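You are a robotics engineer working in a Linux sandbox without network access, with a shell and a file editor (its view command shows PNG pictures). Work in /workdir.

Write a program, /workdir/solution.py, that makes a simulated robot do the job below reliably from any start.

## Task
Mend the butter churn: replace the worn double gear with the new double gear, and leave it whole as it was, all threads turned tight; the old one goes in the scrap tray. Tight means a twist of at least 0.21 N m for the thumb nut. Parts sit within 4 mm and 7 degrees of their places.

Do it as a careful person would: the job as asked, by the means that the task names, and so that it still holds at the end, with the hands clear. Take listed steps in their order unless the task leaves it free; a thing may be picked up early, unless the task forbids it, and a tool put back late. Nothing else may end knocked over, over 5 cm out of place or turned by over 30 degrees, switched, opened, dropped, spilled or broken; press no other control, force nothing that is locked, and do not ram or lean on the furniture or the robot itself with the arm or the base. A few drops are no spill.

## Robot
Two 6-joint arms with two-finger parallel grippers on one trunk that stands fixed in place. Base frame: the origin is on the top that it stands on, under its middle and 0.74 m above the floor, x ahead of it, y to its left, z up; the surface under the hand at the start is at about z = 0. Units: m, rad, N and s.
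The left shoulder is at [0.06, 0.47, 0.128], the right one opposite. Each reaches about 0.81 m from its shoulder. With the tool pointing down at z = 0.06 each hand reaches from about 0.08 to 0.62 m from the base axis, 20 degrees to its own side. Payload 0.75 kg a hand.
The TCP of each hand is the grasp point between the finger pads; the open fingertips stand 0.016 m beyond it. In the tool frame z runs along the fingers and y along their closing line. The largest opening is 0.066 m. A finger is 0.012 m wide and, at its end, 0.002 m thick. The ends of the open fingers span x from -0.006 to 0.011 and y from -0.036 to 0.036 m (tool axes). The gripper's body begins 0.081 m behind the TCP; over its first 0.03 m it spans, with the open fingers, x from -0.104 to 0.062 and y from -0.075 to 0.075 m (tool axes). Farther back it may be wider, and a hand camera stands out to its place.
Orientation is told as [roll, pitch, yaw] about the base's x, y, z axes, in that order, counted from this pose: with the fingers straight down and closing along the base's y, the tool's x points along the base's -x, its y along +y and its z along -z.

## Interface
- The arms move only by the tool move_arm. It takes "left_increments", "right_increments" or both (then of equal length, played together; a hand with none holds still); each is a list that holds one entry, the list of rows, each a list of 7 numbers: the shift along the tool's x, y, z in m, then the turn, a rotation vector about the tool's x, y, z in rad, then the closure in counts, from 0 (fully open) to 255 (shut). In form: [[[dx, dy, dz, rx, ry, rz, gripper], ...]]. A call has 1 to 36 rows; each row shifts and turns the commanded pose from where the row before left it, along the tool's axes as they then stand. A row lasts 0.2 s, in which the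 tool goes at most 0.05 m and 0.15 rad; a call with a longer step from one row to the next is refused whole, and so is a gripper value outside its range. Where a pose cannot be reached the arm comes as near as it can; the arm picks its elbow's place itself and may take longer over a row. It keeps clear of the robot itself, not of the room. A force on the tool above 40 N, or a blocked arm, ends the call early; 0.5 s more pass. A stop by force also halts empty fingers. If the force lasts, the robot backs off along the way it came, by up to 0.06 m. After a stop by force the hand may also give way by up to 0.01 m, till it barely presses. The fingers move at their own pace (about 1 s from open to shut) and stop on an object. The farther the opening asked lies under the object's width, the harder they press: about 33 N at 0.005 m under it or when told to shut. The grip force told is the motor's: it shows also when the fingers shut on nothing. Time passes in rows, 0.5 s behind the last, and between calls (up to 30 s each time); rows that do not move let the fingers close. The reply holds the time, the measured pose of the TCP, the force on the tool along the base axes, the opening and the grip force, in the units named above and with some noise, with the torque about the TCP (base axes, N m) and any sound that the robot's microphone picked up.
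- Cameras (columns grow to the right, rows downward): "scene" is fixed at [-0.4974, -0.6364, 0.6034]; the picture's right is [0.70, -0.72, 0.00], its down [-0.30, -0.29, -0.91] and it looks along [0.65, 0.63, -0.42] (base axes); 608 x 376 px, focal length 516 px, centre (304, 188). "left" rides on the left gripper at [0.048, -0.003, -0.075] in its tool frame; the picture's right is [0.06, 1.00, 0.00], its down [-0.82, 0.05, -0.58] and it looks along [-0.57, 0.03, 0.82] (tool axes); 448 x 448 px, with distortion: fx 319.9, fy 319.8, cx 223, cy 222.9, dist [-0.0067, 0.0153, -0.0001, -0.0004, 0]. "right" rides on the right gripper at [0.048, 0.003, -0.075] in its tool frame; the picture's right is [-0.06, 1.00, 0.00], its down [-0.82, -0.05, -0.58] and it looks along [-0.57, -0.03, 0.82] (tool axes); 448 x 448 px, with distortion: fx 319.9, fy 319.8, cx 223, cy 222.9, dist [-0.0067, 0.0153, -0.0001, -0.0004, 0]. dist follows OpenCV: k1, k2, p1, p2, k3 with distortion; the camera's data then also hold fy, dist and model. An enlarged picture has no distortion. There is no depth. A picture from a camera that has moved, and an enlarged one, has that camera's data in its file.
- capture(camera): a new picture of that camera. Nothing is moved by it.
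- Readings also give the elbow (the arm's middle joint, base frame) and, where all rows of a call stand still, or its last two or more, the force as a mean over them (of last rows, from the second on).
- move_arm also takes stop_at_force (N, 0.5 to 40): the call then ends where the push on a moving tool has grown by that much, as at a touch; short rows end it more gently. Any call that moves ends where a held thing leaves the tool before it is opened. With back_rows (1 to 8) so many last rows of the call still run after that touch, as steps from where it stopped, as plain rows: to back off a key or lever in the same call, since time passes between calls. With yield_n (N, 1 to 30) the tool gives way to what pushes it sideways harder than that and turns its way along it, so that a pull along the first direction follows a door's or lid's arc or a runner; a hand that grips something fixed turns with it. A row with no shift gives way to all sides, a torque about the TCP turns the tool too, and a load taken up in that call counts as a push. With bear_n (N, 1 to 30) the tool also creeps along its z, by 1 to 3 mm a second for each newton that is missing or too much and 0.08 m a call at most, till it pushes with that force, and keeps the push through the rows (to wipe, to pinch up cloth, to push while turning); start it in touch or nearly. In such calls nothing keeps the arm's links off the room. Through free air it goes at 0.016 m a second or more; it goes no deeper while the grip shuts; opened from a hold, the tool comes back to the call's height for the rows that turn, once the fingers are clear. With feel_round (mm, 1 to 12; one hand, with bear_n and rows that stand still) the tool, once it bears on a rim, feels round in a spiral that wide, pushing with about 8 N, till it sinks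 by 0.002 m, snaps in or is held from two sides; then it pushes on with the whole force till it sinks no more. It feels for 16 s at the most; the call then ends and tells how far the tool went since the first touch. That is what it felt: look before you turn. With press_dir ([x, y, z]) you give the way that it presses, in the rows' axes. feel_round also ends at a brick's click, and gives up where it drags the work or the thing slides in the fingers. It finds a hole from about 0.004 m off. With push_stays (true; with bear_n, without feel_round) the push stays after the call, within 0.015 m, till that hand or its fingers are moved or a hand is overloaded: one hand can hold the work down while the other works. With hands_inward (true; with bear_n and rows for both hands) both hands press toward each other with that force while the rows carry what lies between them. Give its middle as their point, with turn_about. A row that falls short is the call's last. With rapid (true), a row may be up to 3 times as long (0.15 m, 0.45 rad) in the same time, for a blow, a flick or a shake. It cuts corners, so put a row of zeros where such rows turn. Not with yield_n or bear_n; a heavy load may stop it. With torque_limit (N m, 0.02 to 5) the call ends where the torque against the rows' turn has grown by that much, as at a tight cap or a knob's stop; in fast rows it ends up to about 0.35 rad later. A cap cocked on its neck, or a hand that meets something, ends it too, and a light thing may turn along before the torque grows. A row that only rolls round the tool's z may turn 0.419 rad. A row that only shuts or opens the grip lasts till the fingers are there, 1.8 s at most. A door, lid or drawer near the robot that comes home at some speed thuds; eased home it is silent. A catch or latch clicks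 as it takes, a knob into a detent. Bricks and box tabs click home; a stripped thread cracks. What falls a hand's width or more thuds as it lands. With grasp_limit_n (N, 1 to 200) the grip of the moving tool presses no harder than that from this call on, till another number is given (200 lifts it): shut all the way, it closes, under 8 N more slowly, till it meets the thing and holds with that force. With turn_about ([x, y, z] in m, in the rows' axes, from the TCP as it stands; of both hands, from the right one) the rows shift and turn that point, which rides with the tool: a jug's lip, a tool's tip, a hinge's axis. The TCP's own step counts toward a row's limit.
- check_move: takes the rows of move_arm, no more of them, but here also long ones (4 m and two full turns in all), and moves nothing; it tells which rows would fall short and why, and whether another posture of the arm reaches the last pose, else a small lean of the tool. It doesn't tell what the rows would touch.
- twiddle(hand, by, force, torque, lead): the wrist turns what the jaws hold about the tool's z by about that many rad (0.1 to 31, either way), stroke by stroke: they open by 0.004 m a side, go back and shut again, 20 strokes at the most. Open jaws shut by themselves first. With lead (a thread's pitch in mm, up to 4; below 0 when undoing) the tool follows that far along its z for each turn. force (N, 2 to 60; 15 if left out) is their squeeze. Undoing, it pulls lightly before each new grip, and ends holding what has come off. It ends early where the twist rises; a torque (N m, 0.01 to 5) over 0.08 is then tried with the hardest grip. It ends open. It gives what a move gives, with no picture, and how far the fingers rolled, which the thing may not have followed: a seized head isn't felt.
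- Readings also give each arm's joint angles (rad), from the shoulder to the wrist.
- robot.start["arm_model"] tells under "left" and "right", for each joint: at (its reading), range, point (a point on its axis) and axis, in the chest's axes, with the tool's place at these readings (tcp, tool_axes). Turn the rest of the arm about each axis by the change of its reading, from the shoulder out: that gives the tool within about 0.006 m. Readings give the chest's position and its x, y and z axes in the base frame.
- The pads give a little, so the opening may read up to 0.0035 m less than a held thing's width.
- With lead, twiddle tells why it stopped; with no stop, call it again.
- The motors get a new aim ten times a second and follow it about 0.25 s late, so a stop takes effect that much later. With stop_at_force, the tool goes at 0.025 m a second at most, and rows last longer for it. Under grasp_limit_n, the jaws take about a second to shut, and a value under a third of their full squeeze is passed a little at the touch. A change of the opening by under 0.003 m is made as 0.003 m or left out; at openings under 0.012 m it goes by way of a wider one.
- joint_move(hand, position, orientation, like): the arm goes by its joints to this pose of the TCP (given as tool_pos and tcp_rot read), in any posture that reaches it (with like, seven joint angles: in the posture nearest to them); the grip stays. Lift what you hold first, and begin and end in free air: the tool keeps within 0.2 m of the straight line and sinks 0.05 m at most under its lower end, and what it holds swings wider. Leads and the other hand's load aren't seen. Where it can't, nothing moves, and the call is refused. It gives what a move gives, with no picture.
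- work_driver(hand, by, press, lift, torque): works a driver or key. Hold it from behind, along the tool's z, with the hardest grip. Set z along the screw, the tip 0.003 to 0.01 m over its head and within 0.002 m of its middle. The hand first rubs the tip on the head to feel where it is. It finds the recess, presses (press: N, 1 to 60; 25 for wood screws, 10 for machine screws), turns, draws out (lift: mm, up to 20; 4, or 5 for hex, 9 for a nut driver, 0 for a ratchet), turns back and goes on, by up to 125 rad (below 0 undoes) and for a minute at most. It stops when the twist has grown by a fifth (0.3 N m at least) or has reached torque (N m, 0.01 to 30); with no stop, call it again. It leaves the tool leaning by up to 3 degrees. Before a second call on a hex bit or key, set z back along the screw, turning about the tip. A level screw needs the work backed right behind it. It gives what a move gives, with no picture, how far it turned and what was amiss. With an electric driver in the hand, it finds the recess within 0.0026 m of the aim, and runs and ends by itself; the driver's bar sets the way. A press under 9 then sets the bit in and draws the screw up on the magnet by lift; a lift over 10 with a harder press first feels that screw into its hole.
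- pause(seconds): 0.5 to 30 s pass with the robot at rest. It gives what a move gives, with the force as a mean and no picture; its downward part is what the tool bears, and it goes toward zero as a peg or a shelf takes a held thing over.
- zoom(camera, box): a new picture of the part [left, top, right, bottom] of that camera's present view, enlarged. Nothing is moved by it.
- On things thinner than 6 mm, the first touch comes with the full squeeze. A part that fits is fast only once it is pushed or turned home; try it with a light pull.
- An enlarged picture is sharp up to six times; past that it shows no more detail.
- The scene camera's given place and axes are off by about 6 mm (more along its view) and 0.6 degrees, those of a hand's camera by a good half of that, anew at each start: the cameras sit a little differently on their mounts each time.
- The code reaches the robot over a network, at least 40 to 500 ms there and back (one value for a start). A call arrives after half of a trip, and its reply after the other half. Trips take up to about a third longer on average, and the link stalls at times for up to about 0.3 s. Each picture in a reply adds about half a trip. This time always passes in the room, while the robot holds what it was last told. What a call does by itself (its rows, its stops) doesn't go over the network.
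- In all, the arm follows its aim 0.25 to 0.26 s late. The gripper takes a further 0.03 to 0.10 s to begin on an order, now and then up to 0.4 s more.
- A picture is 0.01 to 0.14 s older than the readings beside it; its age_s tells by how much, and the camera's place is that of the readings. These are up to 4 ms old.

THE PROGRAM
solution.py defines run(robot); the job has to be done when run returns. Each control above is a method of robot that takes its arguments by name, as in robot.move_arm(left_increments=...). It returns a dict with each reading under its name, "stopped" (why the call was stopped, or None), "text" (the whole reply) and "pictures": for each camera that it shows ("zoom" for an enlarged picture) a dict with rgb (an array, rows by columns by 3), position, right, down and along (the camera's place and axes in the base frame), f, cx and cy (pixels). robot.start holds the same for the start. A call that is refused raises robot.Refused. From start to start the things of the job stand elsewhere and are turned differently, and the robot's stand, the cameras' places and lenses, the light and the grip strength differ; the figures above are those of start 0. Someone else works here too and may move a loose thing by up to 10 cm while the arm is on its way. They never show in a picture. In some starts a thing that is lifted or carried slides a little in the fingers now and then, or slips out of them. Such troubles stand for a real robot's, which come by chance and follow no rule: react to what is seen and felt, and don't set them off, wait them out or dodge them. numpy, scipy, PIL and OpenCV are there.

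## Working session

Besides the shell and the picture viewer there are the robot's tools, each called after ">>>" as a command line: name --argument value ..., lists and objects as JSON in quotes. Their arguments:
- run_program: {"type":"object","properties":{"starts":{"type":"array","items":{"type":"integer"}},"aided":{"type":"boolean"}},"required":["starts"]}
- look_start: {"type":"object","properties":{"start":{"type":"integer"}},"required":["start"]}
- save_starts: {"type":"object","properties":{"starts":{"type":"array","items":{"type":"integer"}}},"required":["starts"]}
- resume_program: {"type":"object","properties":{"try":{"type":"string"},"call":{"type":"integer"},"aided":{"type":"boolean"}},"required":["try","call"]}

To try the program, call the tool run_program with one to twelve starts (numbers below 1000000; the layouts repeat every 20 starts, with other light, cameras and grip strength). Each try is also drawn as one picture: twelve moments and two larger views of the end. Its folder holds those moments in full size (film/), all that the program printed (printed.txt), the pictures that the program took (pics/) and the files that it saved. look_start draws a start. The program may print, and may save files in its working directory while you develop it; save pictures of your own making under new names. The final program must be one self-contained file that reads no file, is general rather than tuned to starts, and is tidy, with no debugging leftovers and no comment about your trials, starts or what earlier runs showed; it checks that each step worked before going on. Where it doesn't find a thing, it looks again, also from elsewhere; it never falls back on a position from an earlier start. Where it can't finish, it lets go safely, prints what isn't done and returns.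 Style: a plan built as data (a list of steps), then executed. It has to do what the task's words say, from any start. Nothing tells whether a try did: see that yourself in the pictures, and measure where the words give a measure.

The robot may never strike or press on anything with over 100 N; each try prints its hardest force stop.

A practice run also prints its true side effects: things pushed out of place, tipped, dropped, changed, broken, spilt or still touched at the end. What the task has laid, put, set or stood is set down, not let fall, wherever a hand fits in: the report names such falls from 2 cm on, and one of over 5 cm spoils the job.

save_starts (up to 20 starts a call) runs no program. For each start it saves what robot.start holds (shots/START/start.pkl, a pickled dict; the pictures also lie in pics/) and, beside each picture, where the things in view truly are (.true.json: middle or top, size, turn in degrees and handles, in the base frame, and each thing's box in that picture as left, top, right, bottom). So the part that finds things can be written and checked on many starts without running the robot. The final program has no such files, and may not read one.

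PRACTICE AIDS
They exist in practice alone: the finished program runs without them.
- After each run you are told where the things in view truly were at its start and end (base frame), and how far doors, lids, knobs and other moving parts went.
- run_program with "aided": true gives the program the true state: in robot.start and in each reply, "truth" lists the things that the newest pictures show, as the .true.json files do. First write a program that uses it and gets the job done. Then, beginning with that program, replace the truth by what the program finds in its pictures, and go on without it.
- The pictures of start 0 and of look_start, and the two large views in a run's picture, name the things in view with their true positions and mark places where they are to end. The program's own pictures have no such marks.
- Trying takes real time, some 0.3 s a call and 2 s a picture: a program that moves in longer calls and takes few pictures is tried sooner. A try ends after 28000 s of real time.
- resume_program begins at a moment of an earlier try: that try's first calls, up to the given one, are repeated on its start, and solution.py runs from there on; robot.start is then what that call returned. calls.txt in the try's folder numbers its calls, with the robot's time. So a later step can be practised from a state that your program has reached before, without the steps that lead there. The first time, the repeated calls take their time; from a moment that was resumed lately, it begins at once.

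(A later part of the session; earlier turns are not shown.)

```bash
cd /workdir; cat src/a_geometry.py src/b_things.py src/c_vision.py
```

```text
from contextlib import suppress
from dataclasses import dataclass, replace
from functools import cached_property
from itertools import chain, islice, product

import cv2
import numpy as np
from scipy import ndimage
from scipy.spatial import ConvexHull, cKDTree
from scipy.spatial.transform import Rotation

MM = 1e-3
DEG = np.pi / 180
UP = np.array([0., 0., 1.])
FINGERS_DOWN = np.diag([-1., 1., -1.])


class Failed(Exception):
    """A step did not work and cannot be put right where it went wrong."""


class Lost(Failed):
    """A thing has been searched for everywhere in vain."""


# ---------------------------------------------------------------- poses (4 x 4 matrices)

def pose(p=(0, 0, 0), R=None):
    T = np.eye(4)
    T[:3, 3] = p
    if R is not None:
        T[:3, :3] = R
    return T


def spin(v):
    return cv2.Rodrigues(np.array(v, float))[0]


def rotvec(R):
    return Rotation.from_matrix(R).as_rotvec()


def yawed(angle):
    return pose(R=spin(angle * UP))


def raised(T, height):
    return pose(height * UP) @ T


def backed(tool, distance):
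    return tool @ pose(-distance * UP)


def inv(T):
    return pose(-T[:3, :3].T @ T[:3, 3], T[:3, :3].T)


def apply(T, P):
    return np.asarray(P) @ T[:3, :3].T + T[:3, 3]


def yaw_of(T):
    return np.arctan2(T[1, 0] - T[0, 1], T[0, 0] + T[1, 1])


def bearing(v):
    return np.arctan2(v[1], v[0])


def tilt_of(T):
    return np.arccos(np.clip(T[2, 2], -1, 1))


def levelled(T, z=0.):
    return pose([T[0, 3], T[1, 3], z]) @ yawed(yaw_of(T))


def righted(T, pivot):
    """The pose without its tilt, turned about a point of its own."""
    return pose(apply(T, pivot)) @ yawed(yaw_of(T)) @ pose(-pivot)


def wrapped(angle, period=2 * np.pi):
    return (angle + period / 2) % period - period / 2


def gap(A, B, point=(0, 0, 0)):
    """The shift of a point and the turn that lead from pose B to pose A."""
    return np.r_[apply(A, point) - apply(B, point), rotvec(A[:3, :3] @ B[:3, :3].T)]


def nudged(T, d, pivot):
    return pose(pivot + d[:3], spin(d[3:])) @ pose(-pivot) @ T


def length(v):
    return np.linalg.norm(v, axis=-1)


def unit(v):
    return v / (length(v)[..., None] + 1e-12)


# ---------------------------------------------------------------- shapes (given in mm)

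class Solid:
    """A convex body. One that is not drawn only hides what lies behind it."""

    def __init__(self, corners, drawn=True):
        self.corners = np.asarray(corners, float) * MM
        hull = ConvexHull(self.corners)
        self.planes = np.unique(hull.equations.round(7), axis=0)
        self.middle = (self.corners.max(0) + self.corners.min(0)) / 2
        self.radius = length(self.corners - self.middle).max()
        normals = hull.equations[:, :3]
        self.edges = [(*self.corners[np.delete(hull.simplices[i], k)], normals[i], normals[j])
                      for i, near in enumerate(hull.neighbors) for k, j in enumerate(near)
                      if drawn and j > i and normals[i] @ normals[j] < 0.9999]

    def heights(self, P):
        """How far each point lies outside the solid's faces; below zero it is inside."""
        return (P @ self.planes[:, :3].T + self.planes[:, 3]).max(1)

    def blocks(self, eye, rays):
        """Which of the sight lines from eye to eye + rays run through the solid."""
        rate = rays @ self.planes[:, :3].T
        rate[np.abs(rate) < 1e-12] = 1e-12
        t = -(self.planes[:, :3] @ eye + self.planes[:, 3]) / rate
        return np.where(rate > 0, t, 1).min(1, initial=1) > np.where(rate < 0, t, 0).max(1, initial=0)


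def turned(rings, x=0, y=0, sides=32, drawn=True):
    a = np.arange(sides) * 2 * np.pi / sides
    return Solid(np.vstack([np.c_[x + r * np.cos(a), y + r * np.sin(a), np.full(sides, z)] for r, z in rings]), drawn)


def disc(r, z0, z1, x=0, y=0, **how):
    return turned([(r, z0), (r, z1)], x, y, **how)


def prism(outline, z0, z1, drawn=True):
    return Solid([(x, y, z) for x, y in outline for z in (z0, z1)], drawn)


def block(x0, x1, y0, y1, z0, z1, drawn=True):
    return prism([(x0, y0), (x1, y0), (x1, y1), (x0, y1)], z0, z1, drawn)


def toothed(count, flank, z0, z1, phase=0.):
    """A gear wheel; flank lists (radius, half width) of a tooth from its root to its tip."""
    tooth = np.array([(r, side * half) for r, half in [(flank[0][0] - 1, flank[0][1]), *flank] for side in (-1, 1)])
    teeth = [prism(tooth @ spin((phase + 2 * np.pi * k / count) * UP)[:2, :2].T, z0, z1) for k in range(count)]
    return [disc(flank[0][0], z0, z1), *teeth]


class Shape:
    """A union of solids, with sample points along the edges that a camera may see of it.

    Rims (radius, z, x, y) are the mouths of holes in its level faces. The skin is a set of points just inside
    the borders of those faces, where its tint shows, and the dots are a thin choice of points for telling distances.
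    A hollow shape hides nothing.
    """

    def __init__(self, solids, tint=None, rims=(), keep=None, outline_only=False, hollow=False):
        self.solids, self.tint, self.hollow = solids, tint, hollow
        self.middles = np.array([s.middle for s in solids])
        self.radii = np.array([s.radius for s in solids])
        self.corners = np.vstack([s.corners for s in solids])
        self.middle = (self.corners.max(0) + self.corners.min(0)) / 2
        self.radius = length(self.corners - self.middle).max()
        rows = np.vstack([self._exposed_edges(), *(self._rim(*rim) for rim in rims)])
        if keep:
            rows = rows[keep(rows[:, :3] / MM)]
        self.points, self.tangents, self.normals, self.other_normals = np.split(rows[:, :12], 4, axis=1)
        self.lengths = rows[:, 12]
        self.sharp = ((self.normals * self.other_normals).sum(1) < 0.8) & (not outline_only)
        outward = unit((self.normals + self.other_normals) * [1, 1, 0])
        facing = np.trunc(1.05 * self.normals[:, 2:]) + np.trunc(1.05 * self.other_normals[:, 2:])
        self.skin = (self.points - 1.5 * MM * outward + .2 * MM * UP * facing)[facing.any(1) & outward.any(1)][::8]
        dots = np.vstack([self.corners, self.points])
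        self.dots = dots[np.unique((dots / (7 * MM)).round(), axis=0, return_index=True)[1]]

    def _exposed_edges(self):
        rows = []
        for k, solid in enumerate(self.solids):
            for a, b, n1, n2 in solid.edges:
                n = max(1, round(length(b - a) / (0.5 * MM)))
                points = a + (b - a) * ((np.arange(n) + .5) / n)[:, None]
                rows.append(np.c_[points, np.tile(np.r_[unit(b - a), n1, n2, length(b - a) / n, k], (n, 1))])
        rows = np.vstack(rows)

        def in_another(P):
            inside = np.zeros(len(P), bool)
            for k, solid in enumerate(self.solids):
                near = (length(P - solid.middle) < solid.radius) & (rows[:, 13] != k)
                inside[near] |= solid.heights(P[near]) < 0
            return inside

        P, e = rows[:, :3], 0.1 * MM
        covered, flush = True, False
        for n, m in ((rows[:, 6:9], rows[:, 9:12]), (rows[:, 9:12], rows[:, 6:9])):
            inward = unit(n * (n * m).sum(1)[:, None] - m)
            covered &= in_another(P + e * (inward + n))
            flush |= in_another(P - e * (inward + n)) & ~in_another(P - e * (inward - n))
        return rows[~(covered | flush), :13]

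    @staticmethod
    def _rim(r, z, x=0, y=0):
        a = np.linspace(0, 2 * np.pi, int(12 * r) + 6, endpoint=False)
        c, s, o = np.cos(a), np.sin(a), np.zeros(len(a))
        points, normal = np.c_[x + r * c, y + r * s, o + z] * MM, UP if z else -UP
        return np.c_[points, -s, c, o, np.tile([*normal, 0, 0, 0, r * MM * a[1]], (len(a), 1))]

    def distance(self, P):
        """About how near the nearest of the points is; below zero it is inside."""
        return min(solid.heights(np.atleast_2d(P)).min(initial=1) for solid in self.solids)

    def laid(self, R):
        """The pose in which the shape, turned by R, lies on the table with its middle over the origin."""
        return pose(-np.r_[R[:2] @ self.middle, (self.corners @ R[2]).min()], R)

    def hides(self, eye, P):
        rays = P - eye
        far = length(rays)
        offsets = self.middles - eye
        along = np.clip(unit(rays) @ offsets.T, 0, far[:, None])
        near = (offsets ** 2).sum(1) - 2 * along * (unit(rays) @ offsets.T) + along ** 2 < self.radii ** 2
        hidden = np.zeros(len(P), bool)
        for k in np.flatnonzero(near.any(0) & (not self.hollow)):
            test = near[:, k] & ~hidden
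            hidden[test] = self.solids[k].blocks(eye, rays[test])
        return hidden


# ---------------------------------------------------------------- the things of the job

def finger(side):
    """One finger in the tool's frame, with the gripper shut."""
    levels = [(16, -1.9, 8.3, -.15, 1.55), (-7.5, -10.05, 13, 2.3, 11.75), (-44.5, -24.35, 19.05, 6.35, 30.55)]
    rings = [[(x, side * y, z) for x in (x0, x1) for y in (y0, y1)] for z, x0, x1, y0, y1 in levels]
    solids = [Solid(rings[0] + rings[1]), Solid(rings[1] + rings[2]),
              block(-30, 24, side * 6.6, side * 45, -66, -41, drawn=False)]
    return Shape(solids, keep=lambda P: (np.abs(P[:, 2] + 7.5) > .01) & (P[:, 2] > -38), outline_only=True)


FINGERS = {side: finger(side) for side in (-1, 1)}
FINGER_TIP = 16 * MM      # beyond the tool's centre point
FINGER_MIDDLE = 3.1 * MM  # beside the axis that the tool rolls about
PADS = np.array([FINGER_MIDDLE, 0, FINGER_TIP - 5 * MM])
GRIPPER = Shape([block(-104, 62, -75, 75, -130, -81), block(30, 70, -25, 25, -100, -62)])
TRUNK = Shape([disc(50, 0, 45), Solid([(x + 20 * np.cos(a), 20 * np.sin(a), z) for x, z in ((0, 45), (-180, 650))
                                       for a in np.arange(8) * np.pi / 4])])
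ARM_BASE = Shape([disc(125, 0, 30), disc(70, 30, 150)])


def fingers_at(opening):
    return [(shape, pose([0, side * opening / 2, 0])) for side, shape in FINGERS.items()]


POST, PIN = 72, -32.5     # the posts stand on the churn's x axis, the double gear's pin on its y axis


def peg(r, z0, z1, chamfer, x=0, y=0):
    return turned([(r, z0), (r, z1 - chamfer), (r - chamfer, z1)], x, y, sides=24)


def rounded(x, y, r, z0, z1):
    corners = np.array(list(product((-x, x), (-y, y))))
    return prism(np.vstack([corners + [r * np.cos(a), r * np.sin(a)] for a in np.arange(16) * np.pi / 8]), z0, z1)


def double_gear(tint):
    return Shape([*toothed(20, [(17.6, 1.43), (20, 1.17), (21.73, .55)], 0, 9, 9 * DEG), disc(7.6, 9, 11.6),
                  *toothed(10, [(7.65, 1.42), (10, 1.17), (11.73, .53)], 11.6, 21.7)],
                 tint, rims=[(4.4, 21.7), (4.4, 0)])


FRAME = Shape([block(-96, 96, -67, 67, 0, 22), turned([(50, z) for z in range(22, 135, 14)], drawn=False),
               *(solid for x in (-POST, POST) for solid in (disc(7.2, 22, 134.5, x), peg(4, 142, 191.2, 1, x)))])
PLATE = Shape([disc(55.95, 134.5, 142), block(-POST, POST, -12.95, 12.95, 134.5, 142),
               *(disc(12.9, 134.5, 142, x) for x in (-POST, POST)), peg(3, 142, 162, .8, y=PIN)], 'red')
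SMALL_GEAR = Shape([*toothed(12, [(9.57, 1.4), (12, 1.17), (13.7, .53)], 0, 9.1),
                    disc(7.5, 9.1, 12, drawn=False), peg(3, 12, 20, .8)], 'brass')
CRANK_GEAR = Shape([*toothed(22, [(19.58, 1.44), (22, 1.19), (23.72, .54)], 0, 9, 8.18 * DEG), peg(9, 9, 32.5, 1),
                    block(-4.9, 4.9, -4.9, 4.9, 32.5, 48.2), peg(3, 48.2, 57, .8)])
BRIDGE = Shape([disc(17.9, 28.3, 36), block(-POST, POST, -12.85, 12.85, 28.3, 36),
                *(solid for x in (-POST, POST) for solid in (disc(12.75, 28.3, 36, x), disc(10.15, 0, 28.3, x)))],
               'red', rims=[(10.3, 36), (5.2, 36, -POST), (5.2, 36, POST)])
NUT = Shape([disc(9, 0, 5), disc(14.77, 5, 15)], 'brass', rims=[(5.25, 15), (5.25, 0)])
COLLAR = Shape([disc(15, 0, 8.9)], 'brass', rims=[(10.33, 8.9), (10.33, 0)])
CRANK = Shape([block(-11.35, 11.35, -11.35, 11.35, 0, 16), block(-5.7, 5.7, -20, 47.8, 5.5, 9.8),
               turned([(10.6, 0), (12.6, 2), (12.6, 14), (10.6, 16)], y=-28),
               turned([(6, 9.8), (9.05, 15), (9.05, 37), (6, 42.2)], y=40)])
CAP = Shape([turned([(11, 0), (11, 13), (9.05, 15)])])
TRAY = Shape([rounded(43, 33, 12, 0, 22), rounded(43, 33, 9.3, 21, 22.3)], 'blue',
             keep=lambda P: P[:, 2] > 21.9, hollow=True)


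@dataclass(eq=False)
class Thing:
    """Something whose shape is known. It looks the same after a turn by its period, or after any turn if that is 0.

    It is on another thing, in a hand or, where on is None, loose. place is its last known pose there, and it is
    missing if it has left that place. Its rests are the turns about x and y that lay it down in other ways.
    """
    name: str
    shape: Shape
    period: float = 360 * DEG
    on: object = None
    place: np.ndarray = None
    rests: tuple = ()
    missing: bool = False

    @property
    def T(self):
        return self.place if self.on is None else self.on.T @ self.place

    @property
    def item(self):
        return self.shape, self.T

    @property
    def middle(self):
        return apply(self.T, self.shape.middle)

    @property
    def upright(self):
        return tilt_of(self.T) < 15 * DEG

    def put(self, T, on):
        self.on, self.place = on, T if on is None else inv(on.T) @ T

    def ways_to_lie(self):
        """For standing and then for each other rest, the poses that it may have over the origin."""
        for turn in [(0, 0), *self.rests]:
            R = spin(np.r_[turn, 0] * DEG)
            period = self.period if abs(R[2, 2]) > .99 else 2 * np.pi
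            yaws = np.arange(0, period, min(12 * DEG, period / 4)) if period else [0]
            yield [yawed(yaw) @ self.shape.laid(R) for yaw in yaws]


@dataclass
class Grip:
    """A way to hold a part: the tool's pose in the part's frame, and the opening that is read then.

    A part can only be fitted from a proper grip; the others serve to pick it up from where it has fallen.
    """
    T: np.ndarray
    width: float
    proper: bool = True

    @property
    def opening(self):
        return self.width + 14 * MM

    @property
    def fit_for_use(self):
        return self.proper and tilt_of(self.T) > 165 * DEG


ANY_WAY = range(0, 360, 30)
MOST_PITCH = 40 * DEG   # how far the tool can lean just over the table


def across(width, z, x=0, y=0, yaws=ANY_WAY):
    """A handle, as its middle, its width and the lines along which the fingers can close on it."""
    return np.array([x, y, z]) * MM, width * MM, [spin(yaw * DEG * UP)[:, 1] for yaw in yaws]


def endwise(height):
    return height / 2 * MM * UP, height * MM, [UP, -UP]


class Part(Thing):
    """A part that is handled; its figures are given in mm and degrees.

    seat: where its foot belongs in the churn.  free, snug: how high over its seat it is clear of the churn,
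    and from where on it fits closely.  tips, width, yaws: how high over its foot the fingertips take it, the opening
    that is read then, and the ways to take it.  handles: where else it can be held.  play: how far it is turned
< truncated lines 382-421 >
...lip(np.arctan2(x, -z), -MOST_PITCH, MOST_PITCH), np.clip(y, -.17, .17)
        return self.shape.laid(FINGERS_DOWN @ spin([-slope, 0, 0]) @ spin([0, pitch, 0]) @ grip.T[:3, :3].T)


def things_of_the_job():
    """All things by name, with the churn whole and nothing found yet."""
    on_side, upside_down = (0, 90), (0, 180)
    gear = dict(period=36, seat=(0, PIN, 142), free=27, snug=20, tips=14, width=22.2, yaws=range(0, 360, 36),
                rests=[on_side, (0, 128), upside_down], handles=[across(42, 4.5), endwise(21.7)],
                play=10, follows='small gear', ratio=-12 / 20)
    nut = dict(period=0, free=20, snug=13.5, tips=6.5, width=28.6,
               rests=[on_side, upside_down], handles=[across(28.6, 10), endwise(15)])
    churn = Thing('churn', FRAME)
    fixed = [Thing('plate', PLATE, on=churn, place=pose()),
             Thing('small gear', SMALL_GEAR, 30 * DEG, on=churn, place=pose(142 * MM * UP))]
    fitted = [
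        Part('worn gear', double_gear('brass'), **gear),
        Part('crank gear', CRANK_GEAR, period=180, seat=(0, 0, 154), free=17, snug=10, tips=18, width=16.9,
             rests=[(0, 113), (113, 0)], handles=[across(46, 4.5)], play=9, follows='new gear', ratio=-10 / 22),
        Part('bridge', BRIDGE, period=180, seat=(0, 0, 142), free=56, snug=49.5, tips=26, width=35.3, yaws=(0, 180),
             rests=[(75, 0), upside_down], handles=[across(19.5, 7, x, yaws=(90, 270)) for x in (-POST, POST)], play=1),
        Part('first nut', NUT, seat=(-POST, 0, 178), **nut),
        Part('second nut', NUT, seat=(POST, 0, 178), **nut),
        Part('collar', COLLAR, period=0, seat=(0, 0, 178), free=39, snug=9, tips=3.2, width=28.9,
             rests=[on_side], handles=[across(28.9, 4.5), endwise(8.9)]),
        Part('crank', CRANK, period=360, seat=(0, 0, 187), free=30, snug=15.5, tips=3, width=22.4, yaws=(90, 270),
             rests=[on_side, (0, -90), (160, 0)], play=5, follows='crank gear', ratio=1,
             handles=[across(17.5, 27, y=40), across(22.4, 8, yaws=(90, 270))]),
        Part('cap', CAP, period=0, seat=(0, 0, 203), free=15, snug=8, tips=4, width=21.1,
             yaws=(60, 90, 120, 240, 270, 300), rests=[on_side, upside_down], handles=[across(21.1, 7.5), endwise(15)])]
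    for part in fitted:
        part.on, part.place = churn, part.seat
    loose = [Part('new gear', double_gear(None), **gear), Thing('scrap tray', TRAY, 180 * DEG)]
    return {thing.name: thing for thing in (churn, *fixed, *fitted, *loose)}
# ---------------------------------------------------------------- pictures

TINTS = dict(red=(4, 16, .4), brass=(40, 16, .5), blue=(215, 30, .3))  # hue, its spread, least saturation


class View:
    """A picture with its camera, whose pose T has x to the right, y down and z along the view."""

    def __init__(self, picture):
        self.rgb = picture['rgb']
        self.size = np.array(self.rgb.shape[1::-1])
        axes = np.array([picture['right'], picture['down'], picture['along']], float).T
        self.T = pose(picture['position'], Rotation.from_matrix(axes).as_matrix())
        self.focal = np.array([picture['f'], picture.get('fy', picture['f'])], float)
        self.centre = np.array([picture['cx'], picture['cy']], float) - .5
        self.lens = np.array(picture.get('dist', np.zeros(5)), float)
        self.light = self.blurred(0.7) + 8
        self.balance = np.ones(3, np.float32)

    def blurred(self, sigma):
        return cv2.GaussianBlur(self.rgb.astype(np.float32), (0, 0), sigma)

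    @property
    def eye(self):
        return self.T[:3, 3]

    def project(self, P):
        """Pixels of world points; those behind the camera land far outside the picture."""
        local = apply(inv(self.T), np.atleast_2d(P))
        xy = local[:, :2] / np.maximum(local[:, 2:], 1e-3)
        xy[local[:, 2] < 0.02] = 9
        r2 = np.minimum((xy ** 2).sum(1, keepdims=True), 1.5)
        k1, k2, p1, p2, k3 = self.lens
        bent = xy * (1 + r2 * (k1 + r2 * (k2 + r2 * k3)) + 2 * xy @ [[p2], [p1]]) + r2 * [p2, p1]
        return bent * self.focal + self.centre

    def shows(self, pixels, margin=0):
        return ((pixels >= margin) & (pixels <= self.size - 1 - margin)).all(1)

    def at_height(self, pixels, z):
        """Where the sight lines through these pixels come down to height z."""
        K = np.array([[self.focal[0], 0, self.centre[0]], [0, self.focal[1], self.centre[1]], [0, 0, 1]])
        xy = cv2.undistortPoints(np.asarray(pixels, float).reshape(-1, 1, 2), K, self.lens).reshape(-1, 2)
        rays = np.c_[xy, np.ones(len(xy))] @ self.T[:3, :3].T
        return self.eye + rays * ((z - self.eye[2]) / np.minimum(rays[:, 2], -1e-3))[:, None]

    @cached_property
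    def tints(self):
        hue, sat, light = cv2.split(cv2.cvtColor(self.blurred(1) * self.balance, cv2.COLOR_RGB2HSV))
        return {name: (np.abs(wrapped(hue - middle, 360)) < spread) & (sat > least) & (light > 20)
                for name, (middle, spread, least) in TINTS.items()}

    @cached_property
    def roughness(self):
        return np.hypot(*map(contrast, slopes_of(np.log(self.blurred(1.2) + 12))))

    @cached_property
    def patches(self):
        """The masks of the large patches of plain colour."""
        plain = ndimage.binary_closing((self.roughness < .016) & (self.light.mean(-1) > 50), np.ones((2, 2)))
        labels, _ = ndimage.label(ndimage.distance_transform_edt(plain) > 11)
        cores = [labels == k for k in np.flatnonzero(np.bincount(labels.flat) > 4000) if k]
        return [plain & (ndimage.distance_transform_edt(~core) < 16) for core in cores]

    @cached_property
    def bare(self):
        """Where the table shows, with nothing on it."""
        grey = [mask for mask in self.patches if np.ptp(np.log(np.median(self.rgb[mask], 0) * self.balance)) < .15]
        return np.any([np.zeros(self.rgb.shape[:2], bool), *grey], axis=0)

    def cover(self, items, margin):
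        """The part of the picture that items take up, widened by so many pixels."""
        mask = np.zeros(self.rgb.shape[:2], np.uint8)
        for shape, T in items:
            for solid in shape.solids:
                P = apply(T, solid.corners)
                fill(mask, self.project(P[(P - self.eye) @ self.T[:3, 2] > .02]))
        return ndimage.distance_transform_edt(mask == 0) <= margin if mask.any() else mask > 0

    @cached_property
    def ridges(self):
        """For each of eight directions, how much more edge runs across it at a pixel than round about."""
        dx, dy = slopes_of(np.sqrt(self.light))
        slopes = np.array([contrast(dx * np.cos(a) + dy * np.sin(a)) for a in np.arange(8) * np.pi / 8], np.float32)
        maps = sureness(slopes) * (slopes / (slopes.max(0) + 1e-6)) ** 8
        maps = [cv2.dilate(m, np.ones((3, 3))) for m in maps]
        return [cv2.GaussianBlur(m, (0, 0), 1.5) - cv2.GaussianBlur(m, (0, 0), 8) for m in maps]

    def unhidden(self, P, items):
        clear = self.shows(self.project(P), 1)
        clear[clear] = ~hidden(self.eye, P[clear], items)
        return clear

    def skins(self, items, others=()):
        """For each tinted item, the mask of its tint and the pixels at which that should show."""
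        for shape, T in items:
            if shape.tint:
                P = apply(T, shape.skin)
                yield self.tints[shape.tint], self.project(P[self.unhidden(P, [*items, *others])]).round().astype(int)

    def tint_share(self, items, others=()):
        hits = [mask[v, u] for mask, pixels in self.skins(items, others) for u, v in pixels]
        return np.mean(hits) if hits else 1.

    def across(self, P, D):
        """The pixels of edge points and the directions across the edges there."""
        pixels = self.project(P)
        return pixels, unit(self.project(P + 1e-4 * D) - pixels)[:, ::-1] * [-1, 1]

    def edges(self, items, others=(), spacing=3.):
        """Points and tangents of the edges that show of items, which are pairs of shape and pose."""
        points, tangents, lifted = [], [], []
        for shape, T in items:
            sight = apply(inv(T), self.eye) - shape.points
            front = (sight * shape.normals).sum(1) > 0
            i = np.flatnonzero((front != ((sight * shape.other_normals).sum(1) > 0)) | (shape.sharp & front))
            P, D = apply(T, shape.points[i]), shape.tangents[i] @ T[:3, :3].T
            pixels = self.project(P)
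            span = length(self.project(P + D * shape.lengths[i, None]) - pixels) * self.shows(pixels, 4)
            pick = np.diff(np.floor(np.r_[0, np.cumsum(span)] / spacing)) > 0
            i = i[pick]
            outward = unit(shape.normals[i] + shape.other_normals[i])
            points.append(P[pick])
            tangents.append(D[pick])
            lifted.append(apply(T, shape.points[i] + 0.3 * MM * unit(sight[i]) + 0.1 * MM * outward))
        clear = self.unhidden(np.vstack(lifted), [*items, *others])
        return np.vstack(points)[clear], np.vstack(tangents)[clear]

    def steps_across(self, pixels, normals, reach):
        """Where the picture changes most along short lines across the edges, and how sharply."""
        offsets = np.arange(-reach - 1, reach + 1.01, .5)
        lines = [(pixels + k * normals[:, ::-1] * [1, -1])[:, None] + offsets[:, None] * normals[:, None]
                 for k in (-1, 0, 1)]
        light = np.mean([cv2.remap(self.light, line.astype(np.float32), None, cv2.INTER_CUBIC,
                                   borderMode=cv2.BORDER_REPLICATE) for line in lines], 0).clip(1)
        slope, relative = (contrast(tone[:, 2:] - tone[:, :-2]) for tone in (light, np.sqrt(light)))
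        before, here, after = slope[:, :-2], slope[:, 1:-1], slope[:, 2:]
        peak = np.where((here > before) & (here >= after) & (relative[:, 1:-1] > .12), relative[:, 1:-1], 0)
        place = offsets[2:-2] + np.clip(.25 * (before - after) / np.minimum(before - 2 * here + after, -1e-9), -.5, .5)
        best = np.argsort(-peak, axis=1)[:, :6]
        return np.take_along_axis(place, best, 1), np.take_along_axis(sureness(peak), best, 1)


def hidden(eye, P, items):
    """Which of the points the items hide from an eye."""
    mask = np.zeros(len(P), bool)
    for shape, T in items:
        mask[~mask] = shape.hides(apply(inv(T), eye), apply(inv(T), P[~mask]))
    return mask


def fill(mask, corners):
    if len(corners):
        cv2.fillConvexPoly(mask, cv2.convexHull(corners.round().astype(np.int32)), 1)


def slopes_of(image):
    return [cv2.Sobel(image, -1, *order, scale=1 / 8) for order in ((1, 0), (0, 1))]


def contrast(change):
    grey = change.mean(-1, keepdims=True)
    return np.sqrt(grey[..., 0] ** 2 + 4 * ((change - grey) ** 2).mean(-1))


def sureness(slope):
    return slope ** 2 / (slope ** 2 + .35 ** 2)


@dataclass
class Match:
    """A fitted pose, the share and number of edge points that agree, and how firmly they fix it."""
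    T: np.ndarray
    score: float = 0.
    count: int = 0
    weight: np.ndarray = None

    @property
    def evidence(self):
        """The edge points that agree, less those that don't, which count for more."""
        return self.count * (2.5 - 1.5 / self.score) if self.score else -np.inf


def match(view, items, guess, others=(), slack=(5 * MM, 2 * DEG), blurs=(4, 2, 1, .7), pivot=None, start=None):
    """Fits a rigid group (shapes with their poses within it) to the edges in a picture.

    slack says how far the pose may lie from the guess: a shift and a turn, or all six figures.
    """
    T = guess if start is None else start
    pivot = items[0][0].middle if pivot is None else pivot
    prior = np.diag(np.repeat(np.asarray(slack, float), 6 // len(slack)) ** -2.)
    for blur in blurs:
        centre = apply(T, pivot)
        P, D = view.edges([(shape, T @ place) for shape, place in items], others, 3. if blur < 3 else 5.)
        if len(P) < 12:
            return Match(T)
        pixels, normals = view.across(P, D)
        shift = np.stack([((view.project(P + 1e-5 * e) - pixels) * normals).sum(1) * 1e5 for e in np.eye(3)], 1)
        J = np.c_[shift, np.cross(P - centre, shift)]
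        place, strength = view.steps_across(pixels, normals, int(3 * blur + 2))
        gone, d = gap(T, guess, pivot), np.zeros(6)
        for _ in range(10):
            miss = place - (J @ d)[:, None]
            w = strength * np.exp(-.5 * (miss / blur) ** 2)
            w /= (w.sum(1, keepdims=True) + .15) * 4 * blur ** 2
            weight = (J.T * w.sum(1)) @ J
            d += np.linalg.solve(weight + prior, J.T @ (w * miss).sum(1) - prior @ (gone + d))
        T = nudged(T, d, centre)
    agree = ((strength > .15) & (np.abs(miss) < 1)).any(1)
    return Match(T, agree.mean(), int(agree.sum()), weight)


def slid(view, items, guess, others, reach):
    """Slides the group over the table, by up to reach pixels, to where its edges and tints agree best."""
    placed = [(shape, guess @ place) for shape, place in items]
    pixels, normals = view.across(*view.edges(placed, others, 4.))
    if len(pixels) < 12:
        return -1, guess
    ways = np.round(np.arctan2(normals[:, 1], normals[:, 0]) * 8 / np.pi).astype(int) % 8

    def total(image, pixels):
        image = np.pad(image.astype(np.float32), reach)
        return sum(image[v:v + 2 * reach + 1, u:u + 2 * reach + 1] for u, v in pixels)

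    merit = sum(total(view.ridges[k], pixels[ways == k].round().astype(int)) for k in range(8)) / (len(pixels) + 20)
    skins = list(view.skins(placed, others))
    merit = merit + sum(total(*skin) for skin in skins) * .3 / (sum(len(p) for _, p in skins) + 5)
    v, u = np.unravel_index(merit.argmax(), merit.shape)
    centre = apply(guess, items[0][0].middle)
    there = view.at_height(view.project(centre) + [u - reach, v - reach], centre[2])[0]
    return merit.max(), pose(there - centre) @ guess


def search(view, items, guesses, others, reach, slack, tries=3):
    """The best fit near any of several rough guesses."""
    starts = sorted((slid(view, items, guess, others, reach) for guess in guesses), key=lambda s: -s[0])
    fits = [match(view, items, T, others, slack, (3, 2, 2, 1, .7)) for _, T in starts[:tries]]
    for fit in fits:
        fit.score *= view.tint_share([(shape, fit.T @ place) for shape, place in items], others) ** .5
    return max(fits, key=lambda fit: fit.score)


def filled(mask):
    return ndimage.binary_fill_holes(ndimage.binary_closing(mask, np.ones((7, 7))))


def blobs(mask, around):
    """The middle and the size of each patch of a mask, and the share of its surroundings that is in around."""
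    labels, _ = ndimage.label(filled(mask))
    for patch in (labels == k for k in 1 + np.flatnonzero(np.bincount(labels.flat)[1:] > 60)):
        away = ndimage.distance_transform_edt(~np.pad(patch, 8))
        yield np.argwhere(patch).mean(0)[::-1], patch.sum(), np.pad(around, 8)[(away > 4) & (away <= 8)].mean()
```

```bash
cd /workdir; sed -n 140,192p src/b_things.py; cat src/d_arms.py
```

```text
class Part(Thing):
    """A part that is handled; its figures are given in mm and degrees.

    seat: where its foot belongs in the churn.  free, snug: how high over its seat it is clear of the churn,
    and from where on it fits closely.  tips, width, yaws: how high over its foot the fingertips take it, the opening
    that is read then, and the ways to take it.  handles: where else it can be held.  play: how far it is turned
    to and fro where it sticks.  follows, ratio: the thing whose turn it has to match, and by how much.
    """

    def __init__(self, name, shape, period, seat, free, snug, tips, width, rests, handles,
                 yaws=ANY_WAY, play=0, follows=None, ratio=0):
        super().__init__(name, shape, period * DEG, rests=rests)
        self.seat, self.free, self.snug = pose(np.array(seat) * MM), free * MM, snug * MM
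        self.handles, self.play, self.follows, self.ratio = handles, play * DEG, follows, ratio
        tool = pose([0 if shape is NUT else FINGER_MIDDLE, 0, tips * MM + FINGER_TIP], FINGERS_DOWN)
        self.grips = [Grip(yawed(yaw * DEG) @ tool, width * MM) for yaw in yaws]
        self.grip = self.grips[0]

    def grip_of(self, hand):
        """The grip that was last taken, as that hand has it now."""
        return replace(self.grip, T=inv(self.T) @ hand.T)

    def hover(self, grip):
        """How far the hand draws back from a grip to be clear of the part."""
        return FINGER_TIP - apply(inv(grip.T), self.shape.corners)[:, 2].min() + 15 * MM

    def pinches(self):
        """The grips on its handles in which the fingers keep off the rest of it and off what it lies on."""
        floor = max(0, apply(self.T, self.shape.corners)[:, 2].min()) + 2.5 * MM
        for middle, width, lines in self.handles:
            fingers = np.vstack([apply(T, shape.points[::4]) for room in (5 * MM, 16 * MM)
                                 for shape, T in fingers_at(width + room)])
            for line, pitch in product(lines @ self.T[:3, :3].T, np.linspace(-MOST_PITCH, MOST_PITCH, 5)):
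                if abs(line[2]) < .4:
                    x = unit(np.cross(UP, line))
                    R = np.c_[x, line, np.cross(x, line)] @ spin([0, pitch, 0])
                    tool = pose(apply(self.T, middle), R) @ pose(-PADS)
                    too_deep = max(0, floor - apply(tool, fingers)[:, 2].min())
                    grip = Grip(inv(self.T) @ raised(tool, too_deep), width, proper=False)
                    if too_deep < 5 * MM and self.shape.distance(apply(grip.T, fingers)) > 0:
                        yield grip

    def set_down(self, grip):
        """Its pose over the origin where a hand, facing along x, sets it down as nearly upright as it can."""
        x, y, z = grip.T[2, :3]
        pitch, slope = np.clip(np.arctan2(x, -z), -MOST_PITCH, MOST_PITCH), np.clip(y, -.17, .17)
        return self.shape.laid(FINGERS_DOWN @ spin([-slope, 0, 0]) @ spin([0, pitch, 0]) @ grip.T[:3, :3].T)


def things_of_the_job():
    """All things by name, with the churn whole and nothing found yet."""
    on_side, upside_down = (0, 90), (0, 180)
    gear = dict(period=36, seat=(0, PIN, 142), free=27, snug=20, tips=14, width=22.2, yaws=range(0, 360, 36),

# ---------------------------------------------------------------- arms

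FRICTION = np.array([2.2, 6.5, 6.5, 3, 3, 2.5]) * 1e-3   # how far each joint trails its command, rad
MAX_OPENING = 66 * MM
LEAN_BACK = -.62   # the shoulder's limit, which keeps the elbow out of the unseen space behind it


class Chain:
    """The kinematics of one arm, from the model that the robot gives."""

    def __init__(self, start, side):
        model = start['arm_model'][side]
        chest = pose(start['chest position'], np.array(start['chest axes']).T)
        self.joints = [k for k, axis in enumerate(model['axis']) if np.any(axis)]
        self.tool = chest @ pose(model['tcp'], Rotation.from_matrix(np.array(model['tool_axes']).T).as_matrix())
        axes = unit(np.array(model['axis'])[self.joints] @ chest[:3, :3].T)
        self.senses = np.r_[np.ones(5), np.sign(axes[5] @ self.tool[:3, 2])]   # both wrists count clockwise
        self.axes = axes * self.senses[:, None]
        self.rest = np.array(model['at'])[self.joints] * self.senses
        self.low, self.high = np.array(model['range'])[self.joints].T
        self.points = apply(chest, np.array(model['point'])[self.joints])
        self.span = length(np.diff(self.points[[1, 2, 4]], axis=0)).sum()   # from shoulder to wrist

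    def links(self, q):
        """The pose of the tool, and a point and the axis of each joint."""
        T, points, axes = np.eye(4), [], []
        for point, axis, angle in zip(self.points, self.axes, q - self.rest):
            points.append(apply(T, point))
            axes.append(T[:3, :3] @ axis)
            R = spin(axis * angle)
            T = T @ pose(point - R @ point, R)
        return T @ self.tool, np.array(points), np.array(axes)

    def forward(self, q):
        return self.links(q)[0]

    def solve(self, goal, q):
        """The joint angles near q that reach goal, or None."""
        q = np.array(q, float)
        for _ in range(20):
            T, points, axes = self.links(q)
            miss = gap(goal, T)
            if np.abs(miss).max() < 2e-5:
                return q
            J = np.c_[np.cross(axes, T[:3, 3] - points), axes].T
            step = np.linalg.solve(J.T @ J + 1e-5 * np.eye(6), J.T @ miss)
            q += step * min(1, .5 / np.abs(step).max())
        return None


class Hand:
    """One arm with its gripper and camera.

    q are the joint angles as the motors tell them, aim is where they are commanded to, and sag is the part
    of the difference that friction doesn't explain. bias holds what the pictures show to be wrong with the
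    readings: six joint offsets, then a shift and a turn of fingers and camera, which ride together.
    hold is the width of what the hand carries.
    """

    def __init__(self, robot, side):
        self.robot, self.side = robot, side
        self.chain = Chain(robot.start, side)
        self.shoulder = self.chain.points[1]
        self.bias = np.zeros(12)
        self.q = self.chain.rest
        self.note(robot.start)
        self.aim, self.sag = self.q.copy(), np.zeros(6)
        self.closure, self.hold = 0, 0.
        self.mount = inv(self.T) @ View(robot.start['pictures'][side]).T
        self.balance = np.ones(3, np.float32)

    def call(self, control, **arguments):
        try:
            return getattr(self.robot, control)(**arguments)
        except self.robot.Refused as refusal:
            self.forget_aim()
            raise Failed(f'{control} was refused: {refusal}') from refusal

    # -- where it is

    def note(self, reply):
        self.reply = reply
        R = Rotation.from_euler('xyz', self.reading('tcp_rot')).as_matrix() @ FINGERS_DOWN
        told = self.reading('joint angles')[self.chain.joints] * self.chain.senses
        q = self.chain.solve(pose(self.reading('tool_pos'), R), told)
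        self.q = told if q is None else q
        self.opening = float(self.reading('gripper_width'))

    def reading(self, name):
        return np.array(self.reply[f'{self.side}_{name}'])

    @property
    def seating(self):
        return pose(self.bias[6:9], spin(self.bias[9:]))

    def forward(self, q):
        return self.chain.forward(q + self.bias[:6]) @ self.seating

    @property
    def T(self):
        return self.forward(self.q)

    def look(self):
        """A new picture, which knows the state of the hand that it was taken with."""
        view = View(self.call('capture', camera=self.side)['pictures'][self.side])
        view.hand, view.q, view.opening = self, self.q, self.opening
        return self.place(view)

    def place(self, view):
        """Brings a picture up to date with what has been learnt about the hand."""
        T = self.forward(view.q)
        view.T, view.balance = T @ self.mount, self.balance
        view.fingers = [(shape, T @ place) for shape, place in fingers_at(view.opening)]
        return view

    def find_balance(self, views):
        """Learns the camera's colour cast from the table, the largest plain patch in its pictures."""
        colours = [view.rgb[max(view.patches, key=np.sum)] for view in views if view.patches]
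        if colours:
            colour = np.median(np.vstack(colours), 0)
            self.balance = (colour.mean() / colour).astype(np.float32)

    def find_mount(self, view):
        """Learns where the camera sits from the outlines of the fingers in a picture. Tells whether it did."""
        fingers, T = fingers_at(view.opening), self.forward(view.q)
        fits = [match(view, fingers, T, (), (5 * MM, .45 * DEG), (6, 4, 2, 1, .7), FINGER_TIP * UP, T @ pose(d))
                for d in np.mgrid[-1:2, -1:2:2, -1:2:2].reshape(3, -1).T * [5 * MM, 3 * MM, 3 * MM]]
        best = max(fits, key=lambda fit: fit.score)
        if best.score > .75:
            self.mount = inv(best.T) @ view.T
        return best.score > .75

    # -- where it can go

    def solve(self, goal, q):
        q = self.chain.solve(goal @ inv(self.seating), q + self.bias[:6])
        return None if q is None else q - self.bias[:6]

    def posture(self, goal, margin=0.06):
        """The joint readings that put the tool at goal, elbow up, or None where it is out of reach."""
        chain = self.chain
        there, here = goal[:2, 3] - self.shoulder[:2], chain.tool[:2, 3] - self.shoulder[:2]
        q = chain.rest.copy()
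        q[0] += wrapped(bearing(there) - bearing(here)) * np.sign(chain.axes[0, 2])
        q[5] += yaw_of(inv(chain.forward(q)) @ goal)
        q = self.solve(goal, q)
        if q is None:
            return None
        q = wrapped(q)
        return q if q[1] > LEAN_BACK and np.all((q > chain.low + margin) & (q < chain.high - margin)) else None

    def line(self, goal, q=None):
        """Postures along the straight line from q, or from the present posture, to goal."""
        q = self.q if q is None else q
        T = self.forward(q)
        d = gap(goal, T)
        n = 1 + int(max(length(d[:3]) / 0.02, length(d[3:]) / 0.3))
        path = []
        for k in range(1, n + 1):
            q = self.solve(nudged(T, d * k / n, T[:3, 3]), q)
            if q is None:
                raise Failed(f'the {self.side} hand does not reach')
            path.append(q)
        return path

    def ascent(self, q, height):
        """Postures from q straight up to that height, drawn in toward the shoulder where the arm is too short."""
        T, path = self.forward(q), []
        wrist = self.chain.links(q + self.bias[:6])[1][4] - self.shoulder
        out = wrist * [1, 1, 0]
        for rise in np.arange(height - T[2, 3], 0, -.025)[::-1]:
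            reach = np.sqrt(max(.975 * self.chain.span, length(wrist)) ** 2 - (wrist[2] + rise) ** 2)
            q = self.solve(pose(rise * UP - unit(out) * max(0, length(out) - reach)) @ T, q)
            if q is None or np.any((q < self.chain.low) | (q > self.chain.high)):
                break
            path.append(q)
        return path

    def routes(self, q, height):
        """Ways to posture q, each as the postures that lead up to that height, across and down again.

        The wrist rolls on the way across, after it or before it.
        """
        up, down = [self.q, *self.ascent(self.q, height)], [q, *self.ascent(q, height)]
        a, b = up[-1], down[-1]
        for stations in ([a, b], [a, np.r_[b[:5], a[5]], b], [a, np.r_[a[:5], b[5]], b]):
            across = [np.linspace(p, r, 2 + int((np.abs(r - p) / [.07, .07, .07, .2, .2, .24]).max()))[1:]
                      for p, r in zip(stations, stations[1:])]
            yield up[1:-1], [a, *np.vstack(across)], down[-2::-1]

    def vantages(self, point, distance, turn=0., lean=0.):
        """Postures in which the camera looks at a point, first as asked and then ever more otherwise.

        The hand is turned by turn, and the camera drawn back toward the shoulder by lean.
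        """
        ways = product(np.arange(-.12, .5, .03), np.array([0, 40, -40, 80, -80, 130, -130]) * DEG, (0, .05, .1))
        for back, extra, off in sorted(ways, key=lambda way: abs(way[0] - lean) + .15 * abs(way[1]) + 3 * way[2]):
            R = spin((bearing(point - self.shoulder) + turn + extra) * UP) @ FINGERS_DOWN
            sight = unit(R @ self.mount[:3, :3] @ [0, -.25, 1])
            eye = point - (distance + off) * sight + back * unit((self.shoulder - point) * [1, 1, 0])
            axis = np.cross(sight, unit(point - eye))
            aimed = spin(unit(axis) * np.arcsin(length(axis))) @ R
            q = self.posture(pose(eye - aimed @ self.mount[:3, 3], aimed))
            if q is not None:
                yield q

    # -- moving

    def send(self, rows, **how):
        """Plays rows and tells whether all of them ran."""
        for k in range(0, len(rows), 36):
            self.note(self.call('move_arm', **{f'{self.side}_increments': [rows[k:k + 36]]}, **how))
            text = self.reply['text']
            if self.hold and ('left the tool' in text or self.opening < self.hold / 2):
                self.hold = 0.
                self.forget_aim()
                raise Failed(f'the part slipped out of the {self.side} hand')
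            if self.reply['stopped'] or 'out of reach' in text or 'short by' in text:
                self.forget_aim()
                return False
        return True

    def forget_aim(self):
        self.aim, self.sag = self.q.copy(), np.zeros(6)

    def follow(self, path, step=0.035, touching=False, **how):
        """Goes through postures, leading each joint by its friction. Tells whether the move ran to its end."""
        rows, start, q = [], self.q, self.q
        lead = self.aim - self.q - self.sag
        command = self.chain.forward(self.aim)
        for goal in path:
            d = gap(self.chain.forward(goal), self.chain.forward(q))
            n = 1 + int(max(length(d[:3]) / step, length(d[3:]) / .125, np.abs(goal - q)[[0, 5]].max() / .2))
            for between in np.linspace(q, goal, n + 1)[1:]:
                lead = np.clip(lead + 6 * (goal - q) / n, -FRICTION, FRICTION)
                following = self.chain.forward(between + self.sag + lead)
                rows += self.rows(inv(command) @ following)
                command = following
            q = goal
        self.aim = q + self.sag + lead
        done = self.send(rows + [self.still()], **how)
        if done and not touching:
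            trail = self.aim - self.q
            slid = (np.abs(lead) >= FRICTION) & (np.abs(self.q - start) > 2e-3)
            self.sag = np.where(slid, trail - lead, np.clip(self.sag, trail - FRICTION, trail + FRICTION))
        return done

    def rows(self, move):
        turn = rotvec(move[:3, :3])
        n = 1 + int(max(length(move[:3, 3]) / .049, length(turn) / .148))
        return [[*map(float, move[:3, 3] @ spin(turn * k / n) / n), *map(float, turn / n), self.closure]
                for k in range(n)]

    def still(self):
        return [0, 0, 0, 0, 0, 0, self.closure]

    def go(self, goal, **how):
        return self.follow(self.line(goal), **how)

    def settle(self, goal, tolerance):
        """Edges toward goal till the tool is within tolerance of it sideways."""
        for _ in range(4):
            miss = gap(goal, self.T)
            if length(miss[:3] * [1, 1, .65]) < tolerance:
                return
            self.go(goal, step=.005)

    def set_opening(self, opening):
        self.closure, self.hold = int(np.clip(round(255 * (1 - opening / MAX_OPENING)), 0, 255)), 0.

    def grip(self, opening, **how):
        self.set_opening(opening)
        self.send([self.still()], **how)

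    def wiggle(self, radius, angle):
        """Circles and turns to and fro under a light push, as one does with a part that sticks."""
        phases = np.linspace(0, 4 * np.pi, 25)
        size = np.minimum(1, np.minimum(phases, phases[::-1]) / 2)
        poses = [pose(s * radius * np.array([np.cos(a), np.sin(a), 0]), spin(s * angle * np.sin(a / 2) * UP))
                 for a, s in zip(phases, size)]
        self.send([row for A, B in zip(poses, poses[1:]) for row in self.rows(inv(A) @ B)], bear_n=3)
        self.forget_aim()

    def roll(self, angle, rise=0., rate=.41):
        """Rows that turn the tool about its own axis, clockwise from above where the angle is positive."""
        n = 1 + int(abs(angle) / rate)
        self.aim[5] += angle
        self.aim = self.chain.solve(backed(self.chain.forward(self.aim), rise), self.aim)
        return [[0, 0, -rise / n, 0, 0, angle / n, self.closure]] * n

    def twist(self, torque, pitch):
        """Screws on with the hardest grip, and tells whether the twist rose to that torque. Ends open."""
        self.note(self.call('twiddle', hand=self.side, by=3, force=30, torque=torque, lead=pitch / MM))
        self.forget_aim()
        return 'rose to the torque' in self.reply['text']


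class Calibration:
    """Works out the bias of both hands from sightings of one thing that stands level on the table."""

    SPREAD = np.tile(np.r_[np.array([2.5, 1.5, 1.5, 3.5, 3.5, 2]) * DEG, [.5 * MM] * 3, [.25 * DEG] * 3], 2)
    NOISE = np.diag(np.r_[[.4 * MM] * 3, [.2 * DEG] * 3] ** 2)

    def __init__(self, hands, pivot):
        self.hands, self.pivot = hands, pivot
        self.sightings = []

    def add(self, view, found):
        """Takes in a sighting and returns the pose that it now gives."""
        spread = np.linalg.inv(found.weight + np.eye(6)) + self.NOISE
        seen = inv(view.hand.forward(view.q)) @ found.T
        self.sightings.append((view.hand, view.q, seen, np.linalg.inv(spread)))
        trust = np.ones(len(self.sightings))
        for _ in range(5):
            level = levelled(view.hand.forward(view.q) @ seen)
            rows = [(*self.linearised(*sighting[:3], level), sighting[3]) for sighting in self.sightings]
            H = np.diag(np.r_[self.SPREAD ** -2, 1, 1, 1])
            g = np.r_[np.concatenate([hand.bias for hand in self.hands]) / self.SPREAD ** 2, 0, 0, 0]
            for share, (A, miss, W) in zip(trust, rows):
                H, g = H + share * A.T @ W @ A, g + share * A.T @ W @ miss
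            change = -np.linalg.solve(H, g)
            trust = np.array([1 / (1 + (miss + A @ change) @ W @ (miss + A @ change) / 12) for A, miss, W in rows])
            for hand, part in zip(self.hands, np.split(change[:24], 2)):
                hand.bias = hand.bias + part
        return view.hand.forward(view.q) @ seen

    def linearised(self, hand, q, seen, level):
        """How far a sighting is off the level pose, and how that changes with the biases and with that pose."""
        tool, points, axes = hand.chain.links(q + hand.bias[:6])
        T = hand.forward(q) @ seen
        centre, frame = apply(T, self.pivot), tool[:3, :3].T
        A = np.zeros((6, 27))
        first = 12 * self.hands.index(hand)
        A[:, first:first + 12] = np.vstack([np.c_[np.cross(axes, centre - points), axes], np.c_[frame, 0 * frame],
                                            np.c_[np.cross(frame, centre - tool[:3, 3]), frame]]).T
        A[[0, 1, 5], [24, 25, 26]] = -1
        return A, gap(T, level, self.pivot)
```

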